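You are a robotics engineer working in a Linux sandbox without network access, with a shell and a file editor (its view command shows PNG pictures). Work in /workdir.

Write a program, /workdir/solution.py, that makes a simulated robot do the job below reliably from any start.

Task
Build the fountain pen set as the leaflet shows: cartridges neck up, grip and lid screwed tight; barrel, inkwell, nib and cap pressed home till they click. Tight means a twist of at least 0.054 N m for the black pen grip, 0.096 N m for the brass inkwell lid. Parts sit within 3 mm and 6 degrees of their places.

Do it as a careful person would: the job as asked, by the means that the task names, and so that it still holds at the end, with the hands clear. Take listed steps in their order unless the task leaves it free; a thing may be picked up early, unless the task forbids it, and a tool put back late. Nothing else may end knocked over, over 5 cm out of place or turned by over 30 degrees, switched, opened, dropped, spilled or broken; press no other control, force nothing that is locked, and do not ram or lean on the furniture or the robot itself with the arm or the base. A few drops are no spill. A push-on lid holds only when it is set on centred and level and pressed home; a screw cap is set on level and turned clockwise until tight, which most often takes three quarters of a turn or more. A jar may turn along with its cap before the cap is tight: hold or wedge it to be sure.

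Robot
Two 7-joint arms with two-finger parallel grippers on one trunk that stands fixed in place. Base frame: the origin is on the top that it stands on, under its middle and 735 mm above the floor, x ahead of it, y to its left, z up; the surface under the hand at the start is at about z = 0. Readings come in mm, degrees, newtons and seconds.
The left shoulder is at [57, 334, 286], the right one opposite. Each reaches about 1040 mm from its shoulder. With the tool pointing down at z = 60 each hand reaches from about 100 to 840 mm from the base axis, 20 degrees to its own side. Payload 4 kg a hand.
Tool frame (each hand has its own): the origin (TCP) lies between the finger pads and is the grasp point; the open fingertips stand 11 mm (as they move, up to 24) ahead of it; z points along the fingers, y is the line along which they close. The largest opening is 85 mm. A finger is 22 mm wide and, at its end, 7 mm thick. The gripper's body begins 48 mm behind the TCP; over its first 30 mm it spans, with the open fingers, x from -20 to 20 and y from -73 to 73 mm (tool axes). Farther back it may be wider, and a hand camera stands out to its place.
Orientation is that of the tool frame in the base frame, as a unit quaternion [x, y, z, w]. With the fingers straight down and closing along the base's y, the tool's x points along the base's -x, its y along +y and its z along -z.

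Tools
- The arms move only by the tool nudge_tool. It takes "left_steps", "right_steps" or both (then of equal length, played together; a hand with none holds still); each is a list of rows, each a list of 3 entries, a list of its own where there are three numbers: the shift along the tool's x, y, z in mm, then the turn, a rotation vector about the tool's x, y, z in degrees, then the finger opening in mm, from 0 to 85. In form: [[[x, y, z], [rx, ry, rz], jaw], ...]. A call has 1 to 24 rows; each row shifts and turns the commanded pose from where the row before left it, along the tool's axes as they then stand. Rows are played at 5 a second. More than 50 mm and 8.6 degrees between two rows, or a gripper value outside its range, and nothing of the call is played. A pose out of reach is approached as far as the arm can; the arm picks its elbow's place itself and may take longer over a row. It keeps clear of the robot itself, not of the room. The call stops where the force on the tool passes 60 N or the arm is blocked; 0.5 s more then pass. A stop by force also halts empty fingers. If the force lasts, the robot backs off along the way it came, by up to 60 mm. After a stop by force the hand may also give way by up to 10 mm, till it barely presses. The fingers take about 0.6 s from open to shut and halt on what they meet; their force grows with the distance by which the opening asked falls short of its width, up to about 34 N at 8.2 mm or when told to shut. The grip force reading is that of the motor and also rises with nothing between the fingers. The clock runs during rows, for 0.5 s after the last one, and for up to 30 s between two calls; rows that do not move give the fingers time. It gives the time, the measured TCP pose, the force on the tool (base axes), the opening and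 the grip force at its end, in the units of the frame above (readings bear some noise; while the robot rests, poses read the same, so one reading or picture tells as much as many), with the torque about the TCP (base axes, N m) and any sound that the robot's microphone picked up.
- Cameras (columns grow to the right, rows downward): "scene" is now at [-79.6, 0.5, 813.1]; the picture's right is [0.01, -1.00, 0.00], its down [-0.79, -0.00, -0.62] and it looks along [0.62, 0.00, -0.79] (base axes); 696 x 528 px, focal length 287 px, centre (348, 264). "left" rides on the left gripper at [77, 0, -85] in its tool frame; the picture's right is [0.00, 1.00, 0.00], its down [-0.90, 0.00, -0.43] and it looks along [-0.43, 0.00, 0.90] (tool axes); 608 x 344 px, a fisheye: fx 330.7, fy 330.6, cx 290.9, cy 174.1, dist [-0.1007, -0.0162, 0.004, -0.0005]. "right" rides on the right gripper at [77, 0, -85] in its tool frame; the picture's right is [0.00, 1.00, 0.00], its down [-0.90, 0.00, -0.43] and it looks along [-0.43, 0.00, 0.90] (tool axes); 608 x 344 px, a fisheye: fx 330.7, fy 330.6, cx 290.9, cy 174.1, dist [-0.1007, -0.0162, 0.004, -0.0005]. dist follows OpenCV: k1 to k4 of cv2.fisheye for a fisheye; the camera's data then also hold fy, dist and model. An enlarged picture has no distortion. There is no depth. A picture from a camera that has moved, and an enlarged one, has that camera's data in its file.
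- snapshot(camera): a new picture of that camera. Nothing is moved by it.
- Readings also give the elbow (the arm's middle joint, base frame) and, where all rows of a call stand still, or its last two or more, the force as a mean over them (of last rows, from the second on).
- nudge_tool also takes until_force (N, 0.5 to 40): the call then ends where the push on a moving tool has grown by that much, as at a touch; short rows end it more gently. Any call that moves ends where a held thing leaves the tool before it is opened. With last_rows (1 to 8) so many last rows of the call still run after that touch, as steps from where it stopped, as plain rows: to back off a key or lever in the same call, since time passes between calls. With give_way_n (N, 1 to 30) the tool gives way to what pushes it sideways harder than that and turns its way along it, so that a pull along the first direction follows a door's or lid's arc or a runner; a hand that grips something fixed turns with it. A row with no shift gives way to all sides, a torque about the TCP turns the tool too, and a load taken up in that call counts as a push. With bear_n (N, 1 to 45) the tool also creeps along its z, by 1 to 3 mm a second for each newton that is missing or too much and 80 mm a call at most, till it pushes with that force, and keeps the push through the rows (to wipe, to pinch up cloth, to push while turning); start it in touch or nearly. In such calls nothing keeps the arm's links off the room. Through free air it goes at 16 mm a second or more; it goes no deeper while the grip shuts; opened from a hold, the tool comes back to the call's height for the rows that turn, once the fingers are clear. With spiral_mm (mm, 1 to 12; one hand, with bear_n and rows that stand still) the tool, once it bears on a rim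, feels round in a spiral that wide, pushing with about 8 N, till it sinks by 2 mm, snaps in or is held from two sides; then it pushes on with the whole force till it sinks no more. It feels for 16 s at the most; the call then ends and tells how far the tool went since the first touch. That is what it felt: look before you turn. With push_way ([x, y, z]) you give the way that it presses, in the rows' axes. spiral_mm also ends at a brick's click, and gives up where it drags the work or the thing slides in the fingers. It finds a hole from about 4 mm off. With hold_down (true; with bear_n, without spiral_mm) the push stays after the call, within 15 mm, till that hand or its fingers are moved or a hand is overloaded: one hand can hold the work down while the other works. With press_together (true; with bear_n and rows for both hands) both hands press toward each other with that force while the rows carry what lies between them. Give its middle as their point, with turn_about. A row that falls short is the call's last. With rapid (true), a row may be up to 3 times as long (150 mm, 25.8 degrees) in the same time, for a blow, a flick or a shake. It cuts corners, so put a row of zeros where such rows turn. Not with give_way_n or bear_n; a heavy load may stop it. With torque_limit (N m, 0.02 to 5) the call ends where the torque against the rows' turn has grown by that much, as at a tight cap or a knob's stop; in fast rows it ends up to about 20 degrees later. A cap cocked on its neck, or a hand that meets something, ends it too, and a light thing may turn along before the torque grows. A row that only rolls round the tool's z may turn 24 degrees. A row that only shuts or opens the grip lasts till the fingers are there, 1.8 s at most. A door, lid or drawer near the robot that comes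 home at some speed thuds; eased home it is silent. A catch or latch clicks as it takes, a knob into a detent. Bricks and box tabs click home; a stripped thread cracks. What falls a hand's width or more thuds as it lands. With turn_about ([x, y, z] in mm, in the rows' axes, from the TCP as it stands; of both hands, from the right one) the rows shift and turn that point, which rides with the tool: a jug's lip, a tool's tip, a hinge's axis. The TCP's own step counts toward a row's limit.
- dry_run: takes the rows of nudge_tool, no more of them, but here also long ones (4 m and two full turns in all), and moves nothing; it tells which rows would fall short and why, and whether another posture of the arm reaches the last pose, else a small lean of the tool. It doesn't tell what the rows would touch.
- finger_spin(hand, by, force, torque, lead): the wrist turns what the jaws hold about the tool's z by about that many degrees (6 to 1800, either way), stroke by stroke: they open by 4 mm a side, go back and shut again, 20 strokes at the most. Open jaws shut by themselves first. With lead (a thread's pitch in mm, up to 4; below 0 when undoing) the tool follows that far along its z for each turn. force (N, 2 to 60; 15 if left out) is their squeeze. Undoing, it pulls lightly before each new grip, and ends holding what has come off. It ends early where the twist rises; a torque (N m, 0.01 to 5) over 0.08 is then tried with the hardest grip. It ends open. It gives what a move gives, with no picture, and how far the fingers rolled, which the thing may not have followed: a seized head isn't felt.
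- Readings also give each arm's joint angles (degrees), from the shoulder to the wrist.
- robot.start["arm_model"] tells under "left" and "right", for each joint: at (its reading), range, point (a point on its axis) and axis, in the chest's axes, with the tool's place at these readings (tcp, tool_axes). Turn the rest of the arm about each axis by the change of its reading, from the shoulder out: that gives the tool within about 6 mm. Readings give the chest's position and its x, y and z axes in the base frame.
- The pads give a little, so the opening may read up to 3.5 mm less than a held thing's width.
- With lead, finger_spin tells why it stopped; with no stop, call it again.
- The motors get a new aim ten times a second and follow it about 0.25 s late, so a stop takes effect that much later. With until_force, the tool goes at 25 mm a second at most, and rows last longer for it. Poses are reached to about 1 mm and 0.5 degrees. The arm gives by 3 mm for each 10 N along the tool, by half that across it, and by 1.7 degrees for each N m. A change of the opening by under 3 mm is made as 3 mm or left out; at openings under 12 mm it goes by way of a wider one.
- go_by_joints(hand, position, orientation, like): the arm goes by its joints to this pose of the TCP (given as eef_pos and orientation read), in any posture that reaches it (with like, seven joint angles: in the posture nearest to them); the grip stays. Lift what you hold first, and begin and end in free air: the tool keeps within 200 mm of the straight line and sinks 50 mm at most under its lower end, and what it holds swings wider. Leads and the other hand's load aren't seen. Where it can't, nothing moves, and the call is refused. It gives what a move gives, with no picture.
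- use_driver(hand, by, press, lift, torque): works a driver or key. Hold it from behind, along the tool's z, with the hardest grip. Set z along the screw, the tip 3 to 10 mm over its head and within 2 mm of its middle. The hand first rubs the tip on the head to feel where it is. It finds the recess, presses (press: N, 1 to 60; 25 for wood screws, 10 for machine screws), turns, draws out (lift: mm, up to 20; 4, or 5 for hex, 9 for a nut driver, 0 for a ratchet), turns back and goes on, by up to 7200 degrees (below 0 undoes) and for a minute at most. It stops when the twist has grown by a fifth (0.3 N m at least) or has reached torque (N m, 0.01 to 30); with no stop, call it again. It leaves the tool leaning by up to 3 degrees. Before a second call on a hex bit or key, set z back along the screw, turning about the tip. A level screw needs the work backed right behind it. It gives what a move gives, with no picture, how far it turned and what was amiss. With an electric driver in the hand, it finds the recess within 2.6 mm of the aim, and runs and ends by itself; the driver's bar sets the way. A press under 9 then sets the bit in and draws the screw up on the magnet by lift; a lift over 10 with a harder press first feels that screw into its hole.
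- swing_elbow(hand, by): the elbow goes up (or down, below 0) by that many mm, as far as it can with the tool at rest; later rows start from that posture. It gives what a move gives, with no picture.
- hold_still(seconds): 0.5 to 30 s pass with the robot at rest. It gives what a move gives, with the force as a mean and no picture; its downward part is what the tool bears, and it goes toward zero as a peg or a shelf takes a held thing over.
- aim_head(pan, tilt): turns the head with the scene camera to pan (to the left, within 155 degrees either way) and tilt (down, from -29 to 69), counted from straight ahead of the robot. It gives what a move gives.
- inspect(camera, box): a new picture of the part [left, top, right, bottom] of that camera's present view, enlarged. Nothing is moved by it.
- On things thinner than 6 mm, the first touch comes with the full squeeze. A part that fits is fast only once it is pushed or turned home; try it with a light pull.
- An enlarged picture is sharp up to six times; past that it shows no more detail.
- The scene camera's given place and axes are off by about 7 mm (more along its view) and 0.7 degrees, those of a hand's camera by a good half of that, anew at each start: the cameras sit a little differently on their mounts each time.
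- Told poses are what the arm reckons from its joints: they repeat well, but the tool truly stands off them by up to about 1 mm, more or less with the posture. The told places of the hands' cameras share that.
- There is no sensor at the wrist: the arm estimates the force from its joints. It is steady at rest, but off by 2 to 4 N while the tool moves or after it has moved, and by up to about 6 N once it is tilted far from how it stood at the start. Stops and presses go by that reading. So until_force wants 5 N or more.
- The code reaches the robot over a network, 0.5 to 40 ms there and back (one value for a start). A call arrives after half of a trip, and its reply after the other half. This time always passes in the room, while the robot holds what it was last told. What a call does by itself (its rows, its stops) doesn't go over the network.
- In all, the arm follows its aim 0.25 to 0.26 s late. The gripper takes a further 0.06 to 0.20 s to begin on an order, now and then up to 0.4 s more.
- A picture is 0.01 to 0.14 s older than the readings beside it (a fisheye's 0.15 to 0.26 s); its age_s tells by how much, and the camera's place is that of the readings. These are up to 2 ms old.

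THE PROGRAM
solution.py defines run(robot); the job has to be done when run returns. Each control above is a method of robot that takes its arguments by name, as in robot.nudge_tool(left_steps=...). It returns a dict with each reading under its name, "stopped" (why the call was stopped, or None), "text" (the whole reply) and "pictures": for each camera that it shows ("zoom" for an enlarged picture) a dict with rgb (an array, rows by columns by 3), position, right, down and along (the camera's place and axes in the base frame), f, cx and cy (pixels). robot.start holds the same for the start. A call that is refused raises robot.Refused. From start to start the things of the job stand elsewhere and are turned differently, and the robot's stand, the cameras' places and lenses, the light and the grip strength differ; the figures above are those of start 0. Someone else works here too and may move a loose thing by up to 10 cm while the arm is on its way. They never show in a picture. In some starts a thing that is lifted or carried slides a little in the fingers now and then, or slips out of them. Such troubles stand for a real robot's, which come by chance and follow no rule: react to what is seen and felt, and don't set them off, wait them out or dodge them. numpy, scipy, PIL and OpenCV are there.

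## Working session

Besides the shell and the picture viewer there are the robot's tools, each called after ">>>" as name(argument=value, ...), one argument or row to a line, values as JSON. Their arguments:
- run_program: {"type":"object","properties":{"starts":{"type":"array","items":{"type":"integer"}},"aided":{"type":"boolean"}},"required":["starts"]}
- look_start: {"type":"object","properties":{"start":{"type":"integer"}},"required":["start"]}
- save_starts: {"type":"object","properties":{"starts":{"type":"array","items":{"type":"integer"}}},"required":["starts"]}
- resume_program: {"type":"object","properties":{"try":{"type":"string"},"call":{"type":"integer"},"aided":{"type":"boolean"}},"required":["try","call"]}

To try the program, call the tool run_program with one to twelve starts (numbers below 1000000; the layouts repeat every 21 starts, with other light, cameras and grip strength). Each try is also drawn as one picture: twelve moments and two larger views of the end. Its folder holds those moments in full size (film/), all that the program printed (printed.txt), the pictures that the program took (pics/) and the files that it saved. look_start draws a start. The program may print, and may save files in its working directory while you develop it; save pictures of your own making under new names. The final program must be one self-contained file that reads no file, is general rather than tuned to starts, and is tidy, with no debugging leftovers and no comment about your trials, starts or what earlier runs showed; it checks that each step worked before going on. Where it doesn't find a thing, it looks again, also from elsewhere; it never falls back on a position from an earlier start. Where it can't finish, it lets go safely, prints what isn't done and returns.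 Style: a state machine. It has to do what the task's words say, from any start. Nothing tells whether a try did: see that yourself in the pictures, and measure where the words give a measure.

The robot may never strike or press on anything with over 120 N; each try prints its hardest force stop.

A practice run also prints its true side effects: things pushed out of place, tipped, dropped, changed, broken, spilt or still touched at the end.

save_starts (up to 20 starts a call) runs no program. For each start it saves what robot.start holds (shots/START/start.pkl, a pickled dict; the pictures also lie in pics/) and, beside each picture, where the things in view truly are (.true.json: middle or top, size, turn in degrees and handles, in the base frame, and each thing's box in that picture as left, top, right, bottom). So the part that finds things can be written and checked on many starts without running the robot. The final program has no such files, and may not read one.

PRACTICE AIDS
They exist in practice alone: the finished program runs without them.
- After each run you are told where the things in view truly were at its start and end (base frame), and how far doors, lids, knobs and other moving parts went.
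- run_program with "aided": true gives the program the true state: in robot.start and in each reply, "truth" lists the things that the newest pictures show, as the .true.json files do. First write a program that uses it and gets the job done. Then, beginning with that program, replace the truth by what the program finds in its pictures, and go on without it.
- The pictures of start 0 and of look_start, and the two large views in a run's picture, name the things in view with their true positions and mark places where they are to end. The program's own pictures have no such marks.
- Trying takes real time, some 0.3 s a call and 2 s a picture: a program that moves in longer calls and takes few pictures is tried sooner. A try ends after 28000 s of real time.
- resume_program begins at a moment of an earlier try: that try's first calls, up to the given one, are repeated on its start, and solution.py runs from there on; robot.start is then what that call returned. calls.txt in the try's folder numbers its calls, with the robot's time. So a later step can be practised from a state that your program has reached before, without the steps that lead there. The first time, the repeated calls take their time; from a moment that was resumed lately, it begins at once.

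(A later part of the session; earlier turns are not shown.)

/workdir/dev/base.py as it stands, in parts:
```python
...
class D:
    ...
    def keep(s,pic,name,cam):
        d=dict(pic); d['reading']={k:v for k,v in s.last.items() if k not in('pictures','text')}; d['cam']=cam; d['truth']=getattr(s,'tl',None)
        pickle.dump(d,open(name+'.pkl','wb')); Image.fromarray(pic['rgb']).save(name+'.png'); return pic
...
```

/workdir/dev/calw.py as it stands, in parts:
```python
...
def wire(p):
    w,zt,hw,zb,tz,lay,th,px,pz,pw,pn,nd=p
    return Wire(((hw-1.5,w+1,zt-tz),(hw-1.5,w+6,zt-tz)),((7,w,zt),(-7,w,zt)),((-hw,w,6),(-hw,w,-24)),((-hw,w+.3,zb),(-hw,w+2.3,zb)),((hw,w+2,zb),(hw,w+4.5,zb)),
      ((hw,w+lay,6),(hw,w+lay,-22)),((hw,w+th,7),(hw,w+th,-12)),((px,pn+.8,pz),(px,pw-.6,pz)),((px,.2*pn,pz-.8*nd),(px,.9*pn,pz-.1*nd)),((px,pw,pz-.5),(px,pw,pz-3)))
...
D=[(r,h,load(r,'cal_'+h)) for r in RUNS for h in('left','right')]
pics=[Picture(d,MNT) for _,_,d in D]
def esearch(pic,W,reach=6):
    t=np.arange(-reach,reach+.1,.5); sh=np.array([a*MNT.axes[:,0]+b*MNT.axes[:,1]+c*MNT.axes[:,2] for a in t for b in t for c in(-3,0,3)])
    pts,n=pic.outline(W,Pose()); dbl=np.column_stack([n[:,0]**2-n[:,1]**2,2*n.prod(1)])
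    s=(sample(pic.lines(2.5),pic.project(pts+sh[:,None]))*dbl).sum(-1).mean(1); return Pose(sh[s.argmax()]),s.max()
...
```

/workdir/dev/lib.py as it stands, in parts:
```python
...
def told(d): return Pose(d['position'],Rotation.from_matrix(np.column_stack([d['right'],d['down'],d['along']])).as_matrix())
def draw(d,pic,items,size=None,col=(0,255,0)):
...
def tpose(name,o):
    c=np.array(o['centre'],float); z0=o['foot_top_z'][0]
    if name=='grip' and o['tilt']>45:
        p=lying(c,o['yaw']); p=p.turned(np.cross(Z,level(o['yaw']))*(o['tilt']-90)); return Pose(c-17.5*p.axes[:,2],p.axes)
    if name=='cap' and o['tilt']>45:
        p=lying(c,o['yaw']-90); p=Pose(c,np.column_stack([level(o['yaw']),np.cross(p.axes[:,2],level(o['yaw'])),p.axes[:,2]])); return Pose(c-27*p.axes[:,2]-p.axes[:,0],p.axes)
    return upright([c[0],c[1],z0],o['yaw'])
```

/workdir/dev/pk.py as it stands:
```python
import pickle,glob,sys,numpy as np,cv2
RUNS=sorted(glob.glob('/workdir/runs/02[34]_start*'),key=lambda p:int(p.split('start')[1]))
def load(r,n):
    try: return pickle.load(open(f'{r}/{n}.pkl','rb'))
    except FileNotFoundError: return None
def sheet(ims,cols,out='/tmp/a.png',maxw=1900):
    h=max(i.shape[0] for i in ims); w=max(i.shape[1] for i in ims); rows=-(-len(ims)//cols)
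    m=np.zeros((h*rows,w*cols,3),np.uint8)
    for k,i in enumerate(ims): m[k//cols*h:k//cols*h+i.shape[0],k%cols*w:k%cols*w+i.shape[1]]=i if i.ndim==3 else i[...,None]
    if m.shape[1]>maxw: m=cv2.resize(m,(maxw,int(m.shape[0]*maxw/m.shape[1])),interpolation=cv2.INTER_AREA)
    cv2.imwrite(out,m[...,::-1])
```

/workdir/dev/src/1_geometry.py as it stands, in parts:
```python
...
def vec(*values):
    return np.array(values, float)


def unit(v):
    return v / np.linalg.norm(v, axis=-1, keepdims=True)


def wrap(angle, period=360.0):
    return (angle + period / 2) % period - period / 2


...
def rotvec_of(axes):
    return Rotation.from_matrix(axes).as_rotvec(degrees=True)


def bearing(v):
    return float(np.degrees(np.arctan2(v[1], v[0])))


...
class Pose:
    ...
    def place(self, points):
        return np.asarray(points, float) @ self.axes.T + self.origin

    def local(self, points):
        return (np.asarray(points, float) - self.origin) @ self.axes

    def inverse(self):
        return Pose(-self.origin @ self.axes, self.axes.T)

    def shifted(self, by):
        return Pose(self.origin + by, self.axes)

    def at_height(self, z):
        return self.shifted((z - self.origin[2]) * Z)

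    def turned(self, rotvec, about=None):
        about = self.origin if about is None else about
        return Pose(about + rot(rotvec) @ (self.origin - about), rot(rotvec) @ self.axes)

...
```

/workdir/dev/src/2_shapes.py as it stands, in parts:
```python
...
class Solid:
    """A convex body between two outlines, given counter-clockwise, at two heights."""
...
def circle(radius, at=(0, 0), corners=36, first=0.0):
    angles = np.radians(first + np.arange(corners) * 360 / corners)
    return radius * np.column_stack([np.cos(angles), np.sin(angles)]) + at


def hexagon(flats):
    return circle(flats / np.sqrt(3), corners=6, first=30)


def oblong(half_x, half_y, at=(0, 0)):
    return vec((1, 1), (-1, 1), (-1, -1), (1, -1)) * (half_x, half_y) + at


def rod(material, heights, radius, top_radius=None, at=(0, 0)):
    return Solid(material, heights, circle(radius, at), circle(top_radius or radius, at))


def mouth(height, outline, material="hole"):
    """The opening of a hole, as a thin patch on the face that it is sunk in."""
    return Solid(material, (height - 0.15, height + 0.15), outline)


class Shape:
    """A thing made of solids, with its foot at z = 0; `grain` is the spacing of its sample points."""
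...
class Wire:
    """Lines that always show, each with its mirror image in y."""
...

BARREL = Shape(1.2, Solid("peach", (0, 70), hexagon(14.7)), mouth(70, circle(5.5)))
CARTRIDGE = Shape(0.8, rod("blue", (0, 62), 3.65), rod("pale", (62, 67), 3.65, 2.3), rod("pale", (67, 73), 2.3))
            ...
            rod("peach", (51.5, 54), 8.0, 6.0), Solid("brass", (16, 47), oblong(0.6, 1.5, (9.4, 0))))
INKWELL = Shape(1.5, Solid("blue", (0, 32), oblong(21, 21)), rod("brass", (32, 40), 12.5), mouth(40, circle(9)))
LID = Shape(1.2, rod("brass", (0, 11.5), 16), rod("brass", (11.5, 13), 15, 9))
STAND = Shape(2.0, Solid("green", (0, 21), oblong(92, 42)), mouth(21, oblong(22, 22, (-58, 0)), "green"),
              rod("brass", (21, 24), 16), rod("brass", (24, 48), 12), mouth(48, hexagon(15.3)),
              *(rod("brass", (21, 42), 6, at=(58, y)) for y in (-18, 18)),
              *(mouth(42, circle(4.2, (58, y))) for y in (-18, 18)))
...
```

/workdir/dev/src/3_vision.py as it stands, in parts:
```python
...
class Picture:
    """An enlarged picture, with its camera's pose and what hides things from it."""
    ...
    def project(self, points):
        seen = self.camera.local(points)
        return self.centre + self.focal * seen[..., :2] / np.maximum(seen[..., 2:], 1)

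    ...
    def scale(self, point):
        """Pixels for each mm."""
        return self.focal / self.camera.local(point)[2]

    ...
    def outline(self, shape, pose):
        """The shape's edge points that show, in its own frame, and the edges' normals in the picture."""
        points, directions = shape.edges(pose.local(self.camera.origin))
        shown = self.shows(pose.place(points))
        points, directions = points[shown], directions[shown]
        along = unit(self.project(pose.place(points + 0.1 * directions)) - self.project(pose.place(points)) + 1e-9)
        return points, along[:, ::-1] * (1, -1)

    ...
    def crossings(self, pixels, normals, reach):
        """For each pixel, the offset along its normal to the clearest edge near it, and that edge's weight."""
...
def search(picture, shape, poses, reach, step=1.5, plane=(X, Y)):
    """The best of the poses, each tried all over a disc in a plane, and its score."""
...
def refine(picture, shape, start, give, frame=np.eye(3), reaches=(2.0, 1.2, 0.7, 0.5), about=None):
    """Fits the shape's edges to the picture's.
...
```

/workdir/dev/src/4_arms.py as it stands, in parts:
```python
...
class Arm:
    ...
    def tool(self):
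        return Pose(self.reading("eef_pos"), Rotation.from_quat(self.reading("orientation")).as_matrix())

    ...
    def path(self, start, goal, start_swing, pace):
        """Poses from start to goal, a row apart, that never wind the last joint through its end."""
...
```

View /tmp/a.png

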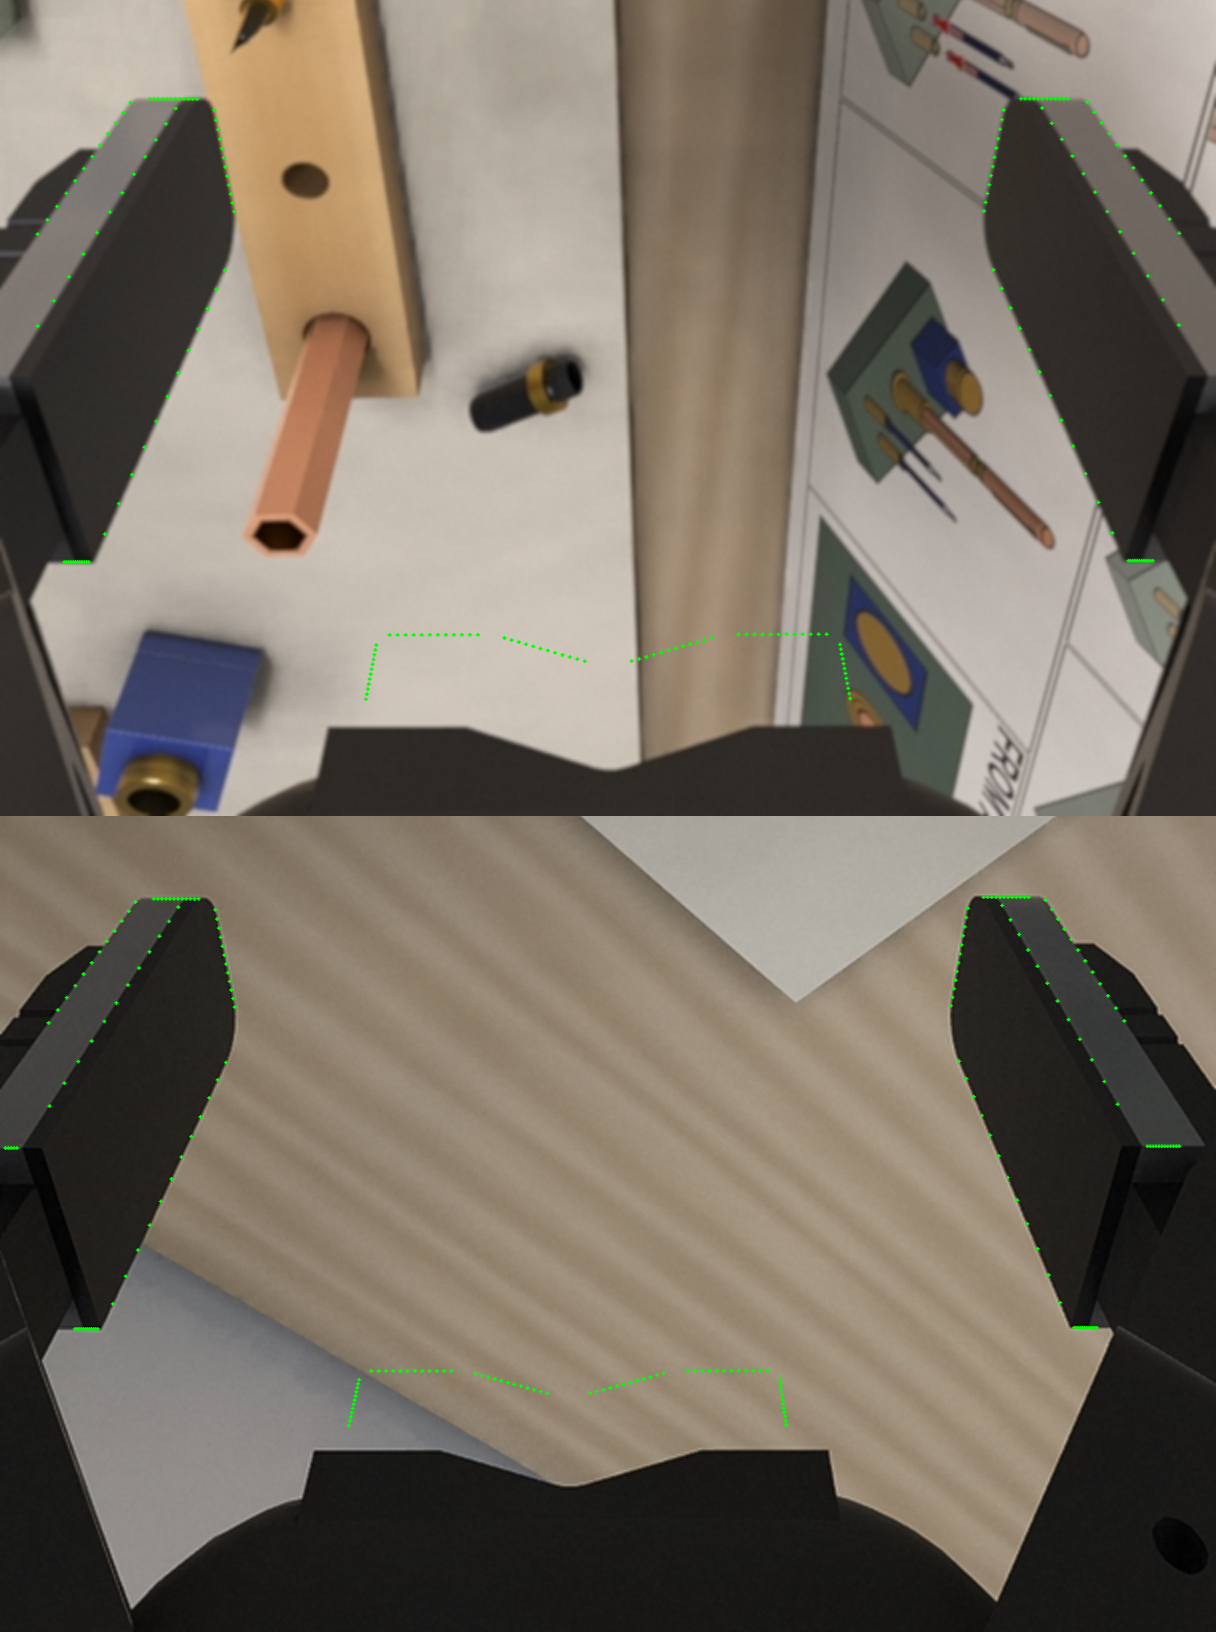

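```bash
cd /workdir/dev; cat >> lib.py <<'E'
def bundle(make,p0,sp,pics,poses,give,reaches=(2,1.2,.8,.6,.5,.5),frames=None,verbose=True):
    """make(p)->shape whose solids' corners are linear in p; edge points are tied to the solids by finite differences"""
    p=np.array(p0,float); sp=np.array(sp,float); poses=list(poses); starts=list(poses); ch=np.zeros((len(pics),6))
    for reach in reaches:
        sh=make(p); alts=[make(p+1e-3*e) for e in np.eye(len(p))]
        H=np.diag(1/sp**2); b=-(p-p0)/sp**2; keep=[]; allr=[]
        for k,pic in enumerate(pics):
            fr=np.eye(3) if frames is None else frames[k]; ab=starts[k].place(sh.length/2*Z)
            mv=lambda c: starts[k].turned(fr@(c[3:]*give[3:]),ab).shifted(fr@(c[:3]*give[:3]))
            po=mv(ch[k]); eye=po.local(pic.camera.origin); pts,n=pic.outline(sh,po)
            if len(pts)<20: keep.append(None); continue
            u=pic.project(po.place(pts)); R=max(1.5,reach*pic.scale(ab)); off,w=pic.crossings(u,n,R); w=w/(1+(off/(.25*R))**2)/(.25*R)**2*60/len(pts); allr+=list(np.abs(off)/pic.scale(ab))
            Jp=np.zeros((len(pts),len(p)))
            for j,a in enumerate(alts):
                if isinstance(sh,Wire): q=a.points[[np.argmin(np.linalg.norm(sh.points-x,axis=1)) for x in pts]]; dq=q-pts
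                else:
                    dq=np.zeros_like(pts); best=np.full(len(pts),1e9)
                    for s0,s1 in zip(sh.solids,a.solids):
                        A0=np.vstack([s0.foot,s0.top,s0.foot]); B0=np.vstack([np.roll(s0.foot,-1,0),np.roll(s0.top,-1,0),s0.top]); A1=np.vstack([s1.foot,s1.top,s1.foot]); B1=np.vstack([np.roll(s1.foot,-1,0),np.roll(s1.top,-1,0),s1.top])
                        key=(k,id(s0))
                        if key not in _c:
                            t=np.clip(((pts[:,None]-A0)*(B0-A0)).sum(-1)/((B0-A0)**2).sum(-1),0,1); dd=np.linalg.norm(A0+t[...,None]*(B0-A0)-pts[:,None],axis=-1); i=dd.argmin(1); _c[key]=(i,t[np.arange(len(i)),i][:,None],dd.min(1))
                        i,t,dd=_c[key]; m=dd<best-1e-9; best[m]=dd[m]; dq[m]=((A1-A0)[i]*(1-t)+(B1-B0)[i]*t)[m]
                Jp[:,j]=((pic.project(po.place(pts+dq))-u)*n).sum(1)/1e-3
            _c.clear()
            Jc=np.column_stack([((pic.project(mv(ch[k]+1e-3*e).place(pts))-u)*n).sum(1)/1e-3 for e in np.eye(6)])
            Hc=Jc.T@(w[:,None]*Jc)+np.eye(6); bc=Jc.T@(w*off)-ch[k]; Hx=Jp.T@(w[:,None]*Jc); S=Hx@np.linalg.inv(Hc)
            H+=Jp.T@(w[:,None]*Jp)-S@Hx.T; b+=Jp.T@(w*off)-S@bc; keep.append((Hc,bc,Hx,mv))
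        dp=np.linalg.solve(H,b); p=p+dp
        for k,e in enumerate(keep):
            if e: ch[k]+=np.linalg.solve(e[0],e[1]-e[2].T@dp); fr=np.eye(3) if frames is None else frames[k]; poses[k]=starts[k].turned(fr@(ch[k][3:]*give[3:]),starts[k].place(sh.length/2*Z)).shifted(fr@(ch[k][:3]*give[:3]))
    if verbose: print(p,'\n +-',np.sqrt(np.diag(np.linalg.inv(H))),'med res %.3f'%np.median(allr))
    return p,poses
_c={}
E
cat > /tmp/t.py <<'E'
import sys; sys.path.insert(0,'/workdir/dev')
from calw import *
def wire2(p):
    w,zt,hw,zb,tz,lay,th,px,pz,pw,pn,nd,sl=p
    return Wire(((hw-1.5,w+1,zt-tz),(hw-1.5,w+6,zt-tz)),((7,w,zt),(-7,w,zt)),((-hw,w,6),(-hw,w,-24)),((-hw,w+.3,zb),(-hw,w+2.3,zb)),((hw,w+2,zb),(hw,w+4.5,zb)),
      ((hw,w+lay,6),(hw,w+lay,-22)),((hw,w+th,7),(hw,w+th,-12)),((px,pn+.6,pz),(px,pw-.6,pz)),((px,.2*pn,pz-.8*nd),(px,.9*pn,pz-.1*nd)),((px,pw+sl*.2,pz-.5),(px,pw+sl,pz-2.5)))
W=wire(p0); Wp=Wire(*[(W.points[12*k],W.points[12*k+11]) for k in range(7)])
poses=[refine(pic,Wp,esearch(pic,Wp)[0],vec(3,3,3,.6,.6,.6)) for pic in pics]
p=vec(42.65,11,10.92,-26.35,1.3,1.57,6.6,15.2,-51.2,14.2,7.2,2.1,.2)
p,poses=bundle(wire2,p,[.01,.01,.3,.5,1,.5,.5,6,4,3,2,1,1],pics,poses,vec(3,3,3,.5,.5,.5),reaches=(1.5,1,1,.6,.5,.4,.3,.3,.3,.3))
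C=[q.inverse()@MNT for q in poses]
a=np.array([np.r_[c.origin-MNT.origin,rotvec_of(c.axes@MNT.axes.T)] for c in C]); print(a.mean(0),a.std(0))
pickle.dump((p,{(r,h):c for (r,h,_),c in zip(D,C)}),open('/workdir/dev/mounts.pkl','wb'))
sheet([draw(D[k][2],pics[k],[(wire2(p),poses[k])])[400:] for k in(2,8)],1)
E
python3 /tmp/t.py
```

```text
[ 42.65  11.    10.9  -26.31   1.2    1.56   6.65  10.61 -48.69  15.27   7.83   2.11   0.03] 
 +- [0.01 0.01 0.02 0.03 0.08 0.03 0.03 0.3  0.16 0.07 0.06 0.02 0.02] med res 0.041
[ 0.32  0.94 -0.55 -0.02  0.18  0.09] [2.17 2.86 2.58 0.27 0.27 0.24]
```

```bash
cd /workdir/dev; cat > dims.py <<'E'
from lib import *
_,MOUNTS=pickle.load(open('/workdir/dev/mounts.pkl','rb'))
SH=dict(cap=CAP,stand=STAND,nib=NIB,barrel=BARREL,grip=GRIP,inkwell=INKWELL,lid=LID,cart=CARTRIDGE)
SLAB=Shape(50,Solid('wood',(0,14),oblong(30,30)))
def data(n,kinds=('near','far')):
    out=[]
    for r in RUNS:
      for k in kinds:
        d=load(r,f'{n}_{k}'); tool=told(d)@MNT.inverse()
        o=max(d['T']['carts'].values(),key=lambda o:o['centre'][1]) if n=='cart' else d['T'][n]
        p=tpose(n,o); pic=Picture(d,tool@MOUNTS[r,d['cam']],screens=[(SLAB,p.at_height(9))] if n in('nib','barrel','cart') else [])
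        if n=='cap':
            c=p.place(27*Z); p=max([p,p.turned(44*p.axes[:,2],c),p.turned(-44*p.axes[:,2],c)],key=lambda q:search(pic,CAP,[q],3,.7)[1])
        out.append((d,pic,p,tool,r))
    return out
def report(n,D,poses,sh):
    e=np.array([np.r_[(q.place(sh.length/2*Z)-p.place(sh.length/2*Z))@t.axes,wrap(q.yaw-p.yaw) if p.tilt<45 else wrap(bearing(q.axes[:,2])-bearing(p.axes[:,2]))] for (d,pic,p,t,r),q in zip(D,poses)])
    print(n,'near',e[0::2].mean(0),e[0::2].std(0),'far',e[1::2].mean(0),e[1::2].std(0)); return e
E
cat > /tmp/t.py <<'E'
import sys; sys.path.insert(0,'/workdir/dev')
from dims import *
def stand(p):
    h,hx,hy,px,ph,fz,fr,sz,sr,af,kx,ky,kz,kr,kb=p
    return Shape(2.0, Solid("green", (0, h), oblong(hx, hy)), mouth(h, oblong(ph, ph, (px, 0)), "green"),
              rod("brass", (h, fz), fr), rod("brass", (fz, sz), sr), mouth(sz, hexagon(af)),
              *(rod("brass", (h, kz), kr, at=(kx, y)) for y in (-ky, ky)), *(mouth(kz, circle(kb, (kx, y))) for y in (-ky, ky)))
def ink(p):
    a,h,r,t,b=p; return Shape(1.5, Solid("blue", (0, h), oblong(a, a)), rod("brass", (h, t), r), mouth(t, circle(b)))
def barrel(p):
    a,h,b=p; return Shape(1.2, Solid("peach", (0, h), hexagon(a)), mouth(h, circle(b)))
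for n,mk,p,sp in [('stand',stand,[21,92,42,-58,22,24,16,48,12,15.3,58,18,42,6,4.2],[1,.05,.05,1,1,1,1,.1,1,1,1,1,1,1,1]),('inkwell',ink,[21,32,12.5,40,9],[.1,1,1,.3,1]),('barrel',barrel,[14.7,70,5.5],[.5,.05,1])]:
    D=data(n); sh=mk(p); q=[refine(pic,sh,search(pic,sh,[p0],3,1)[0],vec(5,5,1,.15,.15,2)) for d,pic,p0,t,r in D]
    p,q=bundle(mk,p,sp,[x[1] for x in D],q,vec(3,3,1,.15,.15,2),reaches=(1.2,.8,.6,.5,.5)); e=report(n,D,q,mk(p))
    if n=='stand': print(e)
E
python3 /tmp/t.py
```

```text
[ 21.04  92.02  41.94 -57.99  21.98  23.88  16.08  48.    12.05  15.22  58.09  17.75  42.11   5.95   4.18] 
 +- [0.11 0.04 0.03 0.05 0.03 0.19 0.03 0.09 0.02 0.06 0.05 0.04 0.14 0.03 0.04] med res 0.160
stand near [-0.2  -0.02  0.94  0.1 ] [1.01 0.88 0.63 0.23] far [-0.    0.03  0.99  0.05] [1.22 0.74 0.4  0.2 ]
[[ 0.65 -0.29  1.31  0.15]
 [ 1.7   0.14  1.17  0.22]
 [-2.03 -0.58  0.74  0.15]
 [-2.17 -0.75  0.99  0.08]
 [ 0.82 -0.05  0.09  0.01]
 [ 0.68  0.14  0.39  0.05]
 [ 0.25  0.46  0.68 -0.08]
 [ 0.06  0.59  1.17 -0.13]
 [ 0.68  0.12  0.37 -0.04]
 [ 0.57  0.05  0.66 -0.08]
 [-2.15  1.52  1.91  0.17]
 [-2.14  1.08  1.59  0.08]
 [ 0.29 -2.11  2.11  0.46]
 [ 1.34 -1.75  1.58 -0.04]
 [-0.13 -0.09  0.42  0.12]
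 [-0.06  0.07  0.45  0.14]
 [-0.4   0.46  1.    0.42]
 [-0.1   0.54  0.83  0.47]
 [ 0.01  0.36  0.73 -0.37]
 [ 0.1   0.18  1.1  -0.33]]
[21.12 31.02 12.99 39.55  8.88] 
 +- [0.03 0.11 0.02 0.11 0.02] med res 0.071
inkwell near [-0.08 -0.17  0.41 -0.17] [1.54 1.54 1.22 0.38] far [-0.18 -0.1   0.93 -0.16] [1.39 1.54 0.88 0.38]
[14.82 70.    5.44] 
 +- [0.03 0.05 0.01] med res 0.046
barrel near [ 1.04 -0.12 -1.33  0.25] [0.83 0.79 1.4  0.5 ] far [ 0.98 -0.07 -1.71  0.03] [0.7  0.82 1.24 0.24]
```

```bash
cd /workdir/dev; python3 - <<'E'
s=open('src/2_shapes.py').read()
s=s.replace('hexagon(14.7)','hexagon(15)').replace('''Solid("blue", (0, 32), oblong(21, 21)), rod("brass", (32, 40), 12.5), mouth(40, circle(9))''','''Solid("blue", (0, 31), oblong(21.1, 21.1)), rod("brass", (31, 40), 13), mouth(40, circle(8.9))''')
s=s.replace('hexagon(15.3)','hexagon(15.3)').replace('for y in (-18, 18)','for y in (-17.8, 17.8)')
open('src/2_shapes.py','w').write(s)
E
cat > /tmp/t.py <<'E'
import sys; sys.path.insert(0,'/workdir/dev')
from dims import *
rows={}
for n in('stand','inkwell','barrel','lid','grip'):
    sh=SH[n]
    for k,(d,pic,p,t,r) in enumerate(data(n)):
        q=refine(pic,sh,search(pic,sh,[p],4,1)[0],vec(5,5,3,.1,.1,2)); e=q.place(sh.length/2*Z)-p.place(sh.length/2*Z)
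        rows.setdefault((r,d['cam']),[]).append((n,e,e@t.axes))
for k in list(rows)[:8]:
    print(k[0][-7:],k[1])
    L=rows[k]
    for a,b in zip(L[0::2],L[1::2]): print('   %-8s'%a[0],'base',a[1],b[1],' tool',a[2],b[2])
E
python3 /tmp/t.py
```

```text
_start1 left
   stand    base [ 0.09 -0.7  -1.44] [-0.7  -1.54 -1.34]  tool [ 0.62 -0.33  1.44] [1.69 0.11 1.35]
   barrel   base [0.46 0.41 0.88] [0.59 0.7  1.15]  tool [ 0.58  0.21 -0.88] [ 0.9   0.19 -1.15]
_start2 right
   stand    base [-2.14 -0.46 -0.9 ] [-2.31 -0.31 -1.06]  tool [-2.12 -0.56  0.89] [-2.2  -0.77  1.05]
   inkwell  base [-1.64 -0.72 -1.2 ] [-1.41 -0.71 -2.05]  tool [ 0.37 -1.75  1.19] [ 0.24 -1.56  2.05]
   lid      base [-0.88  0.87 -0.32] [-1.7   1.06 -2.5 ]  tool [-0.68 -1.04  0.32] [-1.47 -1.37  2.5 ]
   grip     base [-1.63 -0.21 -1.51] [-1.77 -0.49 -3.53]  tool [-0.38 -1.59  1.51] [-0.71 -1.72  3.52]
_start3 right
   stand    base [-0.18  0.71 -0.31] [ 0.04  0.7  -0.46]  tool [ 0.73 -0.05  0.31] [0.69 0.16 0.46]
   inkwell  base [-0.78  1.44 -0.23] [-0.72  1.41 -0.37]  tool [-1.35 -0.93  0.23] [-1.29 -0.93  0.37]
   lid      base [0.33 1.2  1.01] [-0.25  1.08  0.01]  tool [ 0.39 -1.19 -1.  ] [-0.2  -1.09 -0.01]
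   grip     base [-1.82  2.14 -2.06] [-2.21  2.45 -5.08]  tool [-2.8  -0.24  2.06] [-3.26 -0.21  5.1 ]
_start4 left
   stand    base [-0.39 -0.31 -0.79] [-0.5  -0.2  -1.17]  tool [0.19 0.47 0.79] [0.04 0.53 1.18]
   barrel   base [-0.15 -0.92  0.28] [-0.09 -0.45 -0.08]  tool [ 0.71 -0.6  -0.28] [ 0.36 -0.28  0.08]
_start5 left
   stand    base [ 0.43  0.43 -0.54] [ 0.31  0.46 -0.67]  tool [0.6  0.13 0.54] [0.55 0.02 0.67]
   barrel   base [-0.04  0.07  0.73] [-0.34  0.16  0.92]  tool [ 0.01  0.08 -0.73] [ 0.24  0.29 -0.92]
_start6 left
   stand    base [-3.16  0.2  -5.09] [-2.8   0.69 -5.65]  tool [-2.84  1.42  5.09] [-2.78  0.81  5.65]
   barrel   base [ 0.07  2.49 -3.67] [ 0.02  2.69 -3.88]  tool [-1.95  1.57  3.66] [-2.09  1.73  3.87]
_start7 left
   stand    base [ 1.48 -1.54 -2.22] [ 0.54 -2.14 -4.41]  tool [ 0.27 -2.12  2.22] [ 1.35 -1.77  4.4 ]
   barrel   base [ 2.1   0.04 -2.38] [ 1.68 -0.48 -2.18]  tool [-0.76 -1.97  2.38] [-0.1  -1.73  2.2 ]
   lid      base [ 0.3  -1.01 -0.62] [ 0.04 -1.58  1.53]  tool [0.99 0.35 0.63] [ 1.29  0.9  -1.54]
_start8 left
   stand    base [-0.19 -0.15 -0.65] [ 0.04 -0.09 -0.5 ]  tool [-0.22 -0.09  0.65] [-0.06  0.07  0.5 ]
   barrel   base [-0.21  0.14  0.04] [-0.13  0.38  0.25]  tool [ 0.12  0.22 -0.04] [-0.06  0.4  -0.25]
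```

```bash
cd /workdir/dev; cat > /tmp/t.py <<'E'
import sys; sys.path.insert(0,'/workdir/dev')
from calw import *
exec(open('/workdir/dev/wire2.py').read())
p,M=pickle.load(open('/workdir/dev/mounts.pkl','rb')); W=wire2(p); ims=[]
for (r,h,d),pic in zip(D,pics):
    c=M[r,h]; q=MNT@c.inverse(); pts,n=pic.outline(W,q); off,w=pic.crossings(pic.project(q.place(pts)),n,2.5)
    print(r[-7:],h,c.origin-MNT.origin,rotvec_of(c.axes@MNT.axes.T),'res %.2f %.2f'%(np.median(abs(off)),np.mean(abs(off)>1)),len(pts),d['reading'][h+'_gripper_width'],d['f'])
    if r[-6:] in('start6','start7') and h=='left': ims.append(draw(d,pic,[(W,q)])[400:])
sheet(ims,1)
E
cat > wire2.py <<'E'
def wire2(p):
    w,zt,hw,zb,tz,lay,th,px,pz,pw,pn,nd,sl=p
    return Wire(((hw-1.5,w+1,zt-tz),(hw-1.5,w+6,zt-tz)),((7,w,zt),(-7,w,zt)),((-hw,w,6),(-hw,w,-24)),((-hw,w+.3,zb),(-hw,w+2.3,zb)),((hw,w+2,zb),(hw,w+4.5,zb)),
      ((hw,w+lay,6),(hw,w+lay,-22)),((hw,w+th,7),(hw,w+th,-12)),((px,pn+.6,pz),(px,pw-.6,pz)),((px,.2*pn,pz-.8*nd),(px,.9*pn,pz-.1*nd)),((px,pw+sl*.2,pz-.5),(px,pw+sl,pz-2.5)))
E
python3 /tmp/t.py
```

```text
_start1 left [ 5.69  4.21 -1.46] [-0.67  0.11  0.27] res 0.30 0.13 230 85.1 516.3
_start1 right [-0.15 -6.57 -1.88] [0.08 0.04 0.01] res 0.15 0.03 226 85.1 516.3
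_start2 left [-1.7   0.08  4.48] [-0.15 -0.09 -0.07] res 0.35 0.02 216 85.2 516.3
_start2 right [0.54 4.35 1.78] [ 0.07 -0.37  0.03] res 0.30 0.11 228 85.2 516.3
_start3 left [-2.24  2.96  0.48] [-0.26  0.18  0.04] res 0.09 0.00 228 85.1 516.3
_start3 right [-0.17  1.68  1.18] [0.38 0.14 0.45] res 0.24 0.01 233 85.1 516.3
_start4 left [ 2.44 -0.64 -2.33] [-0.23  0.13  0.35] res 0.29 0.01 240 85.2 516.3
_start4 right [ 0.44 -1.59 -0.19] [0.2  0.15 0.02] res 0.13 0.02 230 85.2 516.3
_start5 left [-0.9   2.8  -1.48] [0.05 0.44 0.19] res 0.12 0.00 233 85.3 516.3
_start5 right [-0.45 -0.47  3.81] [-0.5   0.33 -0.41] res 0.58 0.30 220 85.3 516.3
_start6 left [ 3.59  0.14 -2.94] [0.47 0.48 0.18] res 0.55 0.31 240 85.1 516.3
_start6 right [-1.54  1.    2.15] [-0.05  0.07  0.07] res 0.10 0.04 227 85.1 516.3
_start7 left [-2.36 -2.11 -5.74] [-0.23  1.02 -0.12] res 0.58 0.34 240 85.1 516.3
_start7 right [-0.79  5.8   0.45] [-0.21  0.15  0.66] res 0.58 0.31 228 85.1 516.3
_start8 left [ 0.58  3.6  -3.73] [ 0.26  0.07 -0.29] res 0.08 0.01 235 85.1 516.3
_start8 right [-2.07  5.02 -1.93] [0.14 0.39 0.18] res 0.17 0.00 228 85.1 516.3
start10 left [ 3.05 -0.48  0.74] [ 0.02 -0.09  0.04] res 0.12 0.03 237 85.1 516.3
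start10 right [ 2.44 -0.57  1.63] [ 0.11  0.11 -0.18] res 0.14 0.03 235 85.1 516.3
start11 left [ 1.83  0.08 -2.13] [-0.13  0.23  0.28] res 0.09 0.00 240 85.1 516.3
start11 right [-1.84 -0.59 -3.81] [0.18 0.14 0.04] res 0.12 0.02 240 85.1 516.3
```

```bash
cd /workdir/dev; cat > /tmp/t.py <<'E'
import sys; sys.path.insert(0,'/workdir/dev')
from calw import *
exec(open('/workdir/dev/wire2.py').read())
p,M=pickle.load(open('/workdir/dev/mounts.pkl','rb')); W=wire2(p); ims=[]
for (r,h,d),pic in zip(D,pics):
    c=M[r,h]; q0=MNT@c.inverse(); out=[]
    for gf in(1e-6,.03):
        x=np.zeros(7); f0=d['f']
        def pr(x,pts): pic.focal=f0*(1+gf*x[6]); return pic.project(q0.turned(x[3:6]*1.5).shifted(x[:3]*5).place(pts))
        for R in(5,4,3,2,2):
            pic.focal=f0*(1+gf*x[6]); pts,n=pic.outline(W,q0); u=pr(x,pts); off,w=pic.crossings(u,n,R)
            x=least_squares(lambda x:np.r_[np.sqrt(w)*(((pr(x,pts)-u)*n).sum(1)-off),.1*x],x,loss='cauchy',f_scale=R/5).x
        q=q0.turned(x[3:6]*1.5).shifted(x[:3]*5); c2=q.inverse()@MNT
        out.append('%s %s f%.3f res %.2f'%(c2.origin-MNT.origin,rotvec_of(c2.axes@MNT.axes.T),1+gf*x[6],np.median(abs(off)))); pic.focal=f0
    print(r[-7:],h[0],*out)
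E
python3 /tmp/t.py
```

```text
_start1 l [ 6.02  3.88 -1.32] [-0.76 -0.08  0.16] f1.000 res 0.33 [ 6.88  4.02 -1.6 ] [-0.73 -0.43  0.22] f1.009 res 0.29
_start1 r [-0.16 -6.57 -1.9 ] [0.08 0.05 0.01] f1.000 res 0.16 [-0.23 -6.55 -1.87] [0.09 0.08 0.02] f0.999 res 0.14
_start2 l [-1.72  0.06  4.48] [-0.15 -0.08 -0.08] f1.000 res 0.36 [-1.31  0.04  4.27] [-0.17 -0.25 -0.07] f1.006 res 0.32
_start2 r [0.54 4.37 1.76] [ 0.06 -0.36  0.04] f1.000 res 0.30 [0.63 4.38 1.74] [ 0.06 -0.4   0.05] f1.001 res 0.31
_start3 l [-2.24  2.96  0.47] [-0.26  0.18  0.04] f1.000 res 0.11 [-2.15  2.96  0.42] [-0.26  0.15  0.04] f1.001 res 0.09
_start3 r [-0.18  1.68  1.16] [0.38 0.15 0.44] f1.000 res 0.25 [-0.07  1.68  1.1 ] [0.38 0.11 0.44] f1.001 res 0.25
_start4 l [ 2.38 -0.63 -2.36] [-0.23  0.17  0.35] f1.000 res 0.29 [ 2.77 -0.66 -2.62] [-0.26  0.02  0.34] f1.006 res 0.26
_start4 r [ 0.44 -1.6  -0.19] [0.2  0.14 0.01] f1.000 res 0.13 [ 0.22 -1.56 -0.07] [0.21 0.23 0.03] f0.997 res 0.09
_start5 l [-0.9   2.8  -1.48] [0.05 0.44 0.19] f1.000 res 0.13 [-0.85  2.8  -1.51] [0.05 0.42 0.19] f1.001 res 0.11
_start5 r [-0.48 -0.46  3.86] [-0.55  0.35 -0.36] f1.000 res 0.48 [-0.62 -0.39  3.92] [-0.54  0.41 -0.33] f0.999 res 0.50
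_start6 l [ 3.71  0.23 -3.09] [0.54 0.48 0.21] f1.000 res 0.57 [ 3.92  0.17 -3.28] [0.5  0.41 0.18] f1.004 res 0.56
_start6 r [-1.52  1.    2.16] [-0.05  0.05  0.08] f1.000 res 0.12 [-1.71  0.99  2.26] [-0.06  0.13  0.07] f0.997 res 0.11
_start7 l [-2.82 -2.   -6.81] [-0.28  1.64  0.03] f1.000 res 0.62 [-2.64 -1.93 -6.99] [-0.26  1.58  0.06] f1.003 res 0.61
_start7 r [-0.65  5.93  0.6 ] [-0.25 -0.    0.76] f1.000 res 0.64 [-1.13  5.89  0.92] [-0.28  0.16  0.75] f0.994 res 0.59
_start8 l [ 0.59  3.59 -3.74] [ 0.26  0.07 -0.29] f1.000 res 0.09 [ 0.6   3.6  -3.74] [ 0.26  0.07 -0.29] f1.000 res 0.08
_start8 r [-2.05  5.02 -1.91] [0.14 0.37 0.18] f1.000 res 0.17 [-2.34  5.   -1.73] [0.14 0.48 0.17] f0.996 res 0.14
start10 l [ 3.07 -0.47  0.75] [ 0.01 -0.11  0.05] f1.000 res 0.12 [ 3.31 -0.49  0.64] [ 0.01 -0.2   0.04] f1.003 res 0.11
start10 r [ 2.45 -0.56  1.64] [ 0.11  0.1  -0.17] f1.000 res 0.12 [ 2.33 -0.55  1.69] [ 0.11  0.15 -0.17] f0.998 res 0.13
start11 l [ 1.83  0.09 -2.13] [-0.13  0.23  0.28] f1.000 res 0.10 [ 1.86  0.09 -2.15] [-0.13  0.22  0.28] f1.000 res 0.09
start11 r [-1.84 -0.59 -3.82] [0.18 0.14 0.03] f1.000 res 0.12 [-2.11 -0.59 -3.65] [0.18 0.23 0.03] f0.996 res 0.07
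```

```bash
cd /workdir/dev; cat > /tmp/t.py <<'E'
import sys; sys.path.insert(0,'/workdir/dev')
from calw import *
exec(open('/workdir/dev/wire2.py').read())
p,M=pickle.load(open('/workdir/dev/mounts.pkl','rb')); W=wire2(p); ims=[]
np.set_printoptions(precision=1)
for (r,h,d),pic in zip(D,pics):
    if (r[-2:]+h[0]) not in('t6l','t7l','t7r','t5r','t8l'): continue
    c=M[r,h]; q=MNT@c.inverse(); u=pic.project(q.place(W.points)); a=unit(pic.project(q.place(W.points+.1*W.directions))-u); n=a[:,::-1]*(1,-1); off,w=pic.crossings(u,n,4)
    print(r[-7:],h,'\n',np.median(off.reshape(2,10,12),2)*[[1],[-1]])
    ims.append(draw(d,pic,[(W,q)])[420:])
sheet(ims[:4],2)
E
python3 /tmp/t.py
```

```text
_start5 right 
 [[-0.2 -0.2 -2.1  0.  -3.9  0.3  1.5 -0.7 -0.3 -0. ]
 [-1.   0.4 -0.1 -0.5  4.   0.7 -0.1 -0.2  0.1  0.1]]
_start6 left 
 [[ 0.4  0.3  2.3  0.6 -0.  -0.  -0.6 -0.1  0.2  0.3]
 [-0.1  0.6 -0.   0.9  2.4 -0.6  0.1 -0.1  0.6 -0.3]]
_start7 left 
 [[ 0.1  0.2  0.2  0.  -0.2  0.6 -0.1  0.1  0.1  0.1]
 [-2.2  0.1 -0.  -0.1  0.  -1.5 -2.6 -0.4  3.4 -0.2]]
_start7 right 
 [[ 0.8  0.3 -0.2  1.   0.4 -0.5  0.  -0.6  0.3  0.2]
 [-0.2 -0.1 -2.7 -0.1  4.  -0.1  1.5 -0.5 -0.8 -0.1]]
_start8 left 
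 [[-0.7  0.   0.   0.2 -0.  -0.  -0.   0.   0.1 -0. ]
 [ 0.6 -0.1 -0.  -0.  -0.1 -0.1  0.1 -0.1 -0.   0. ]]
```

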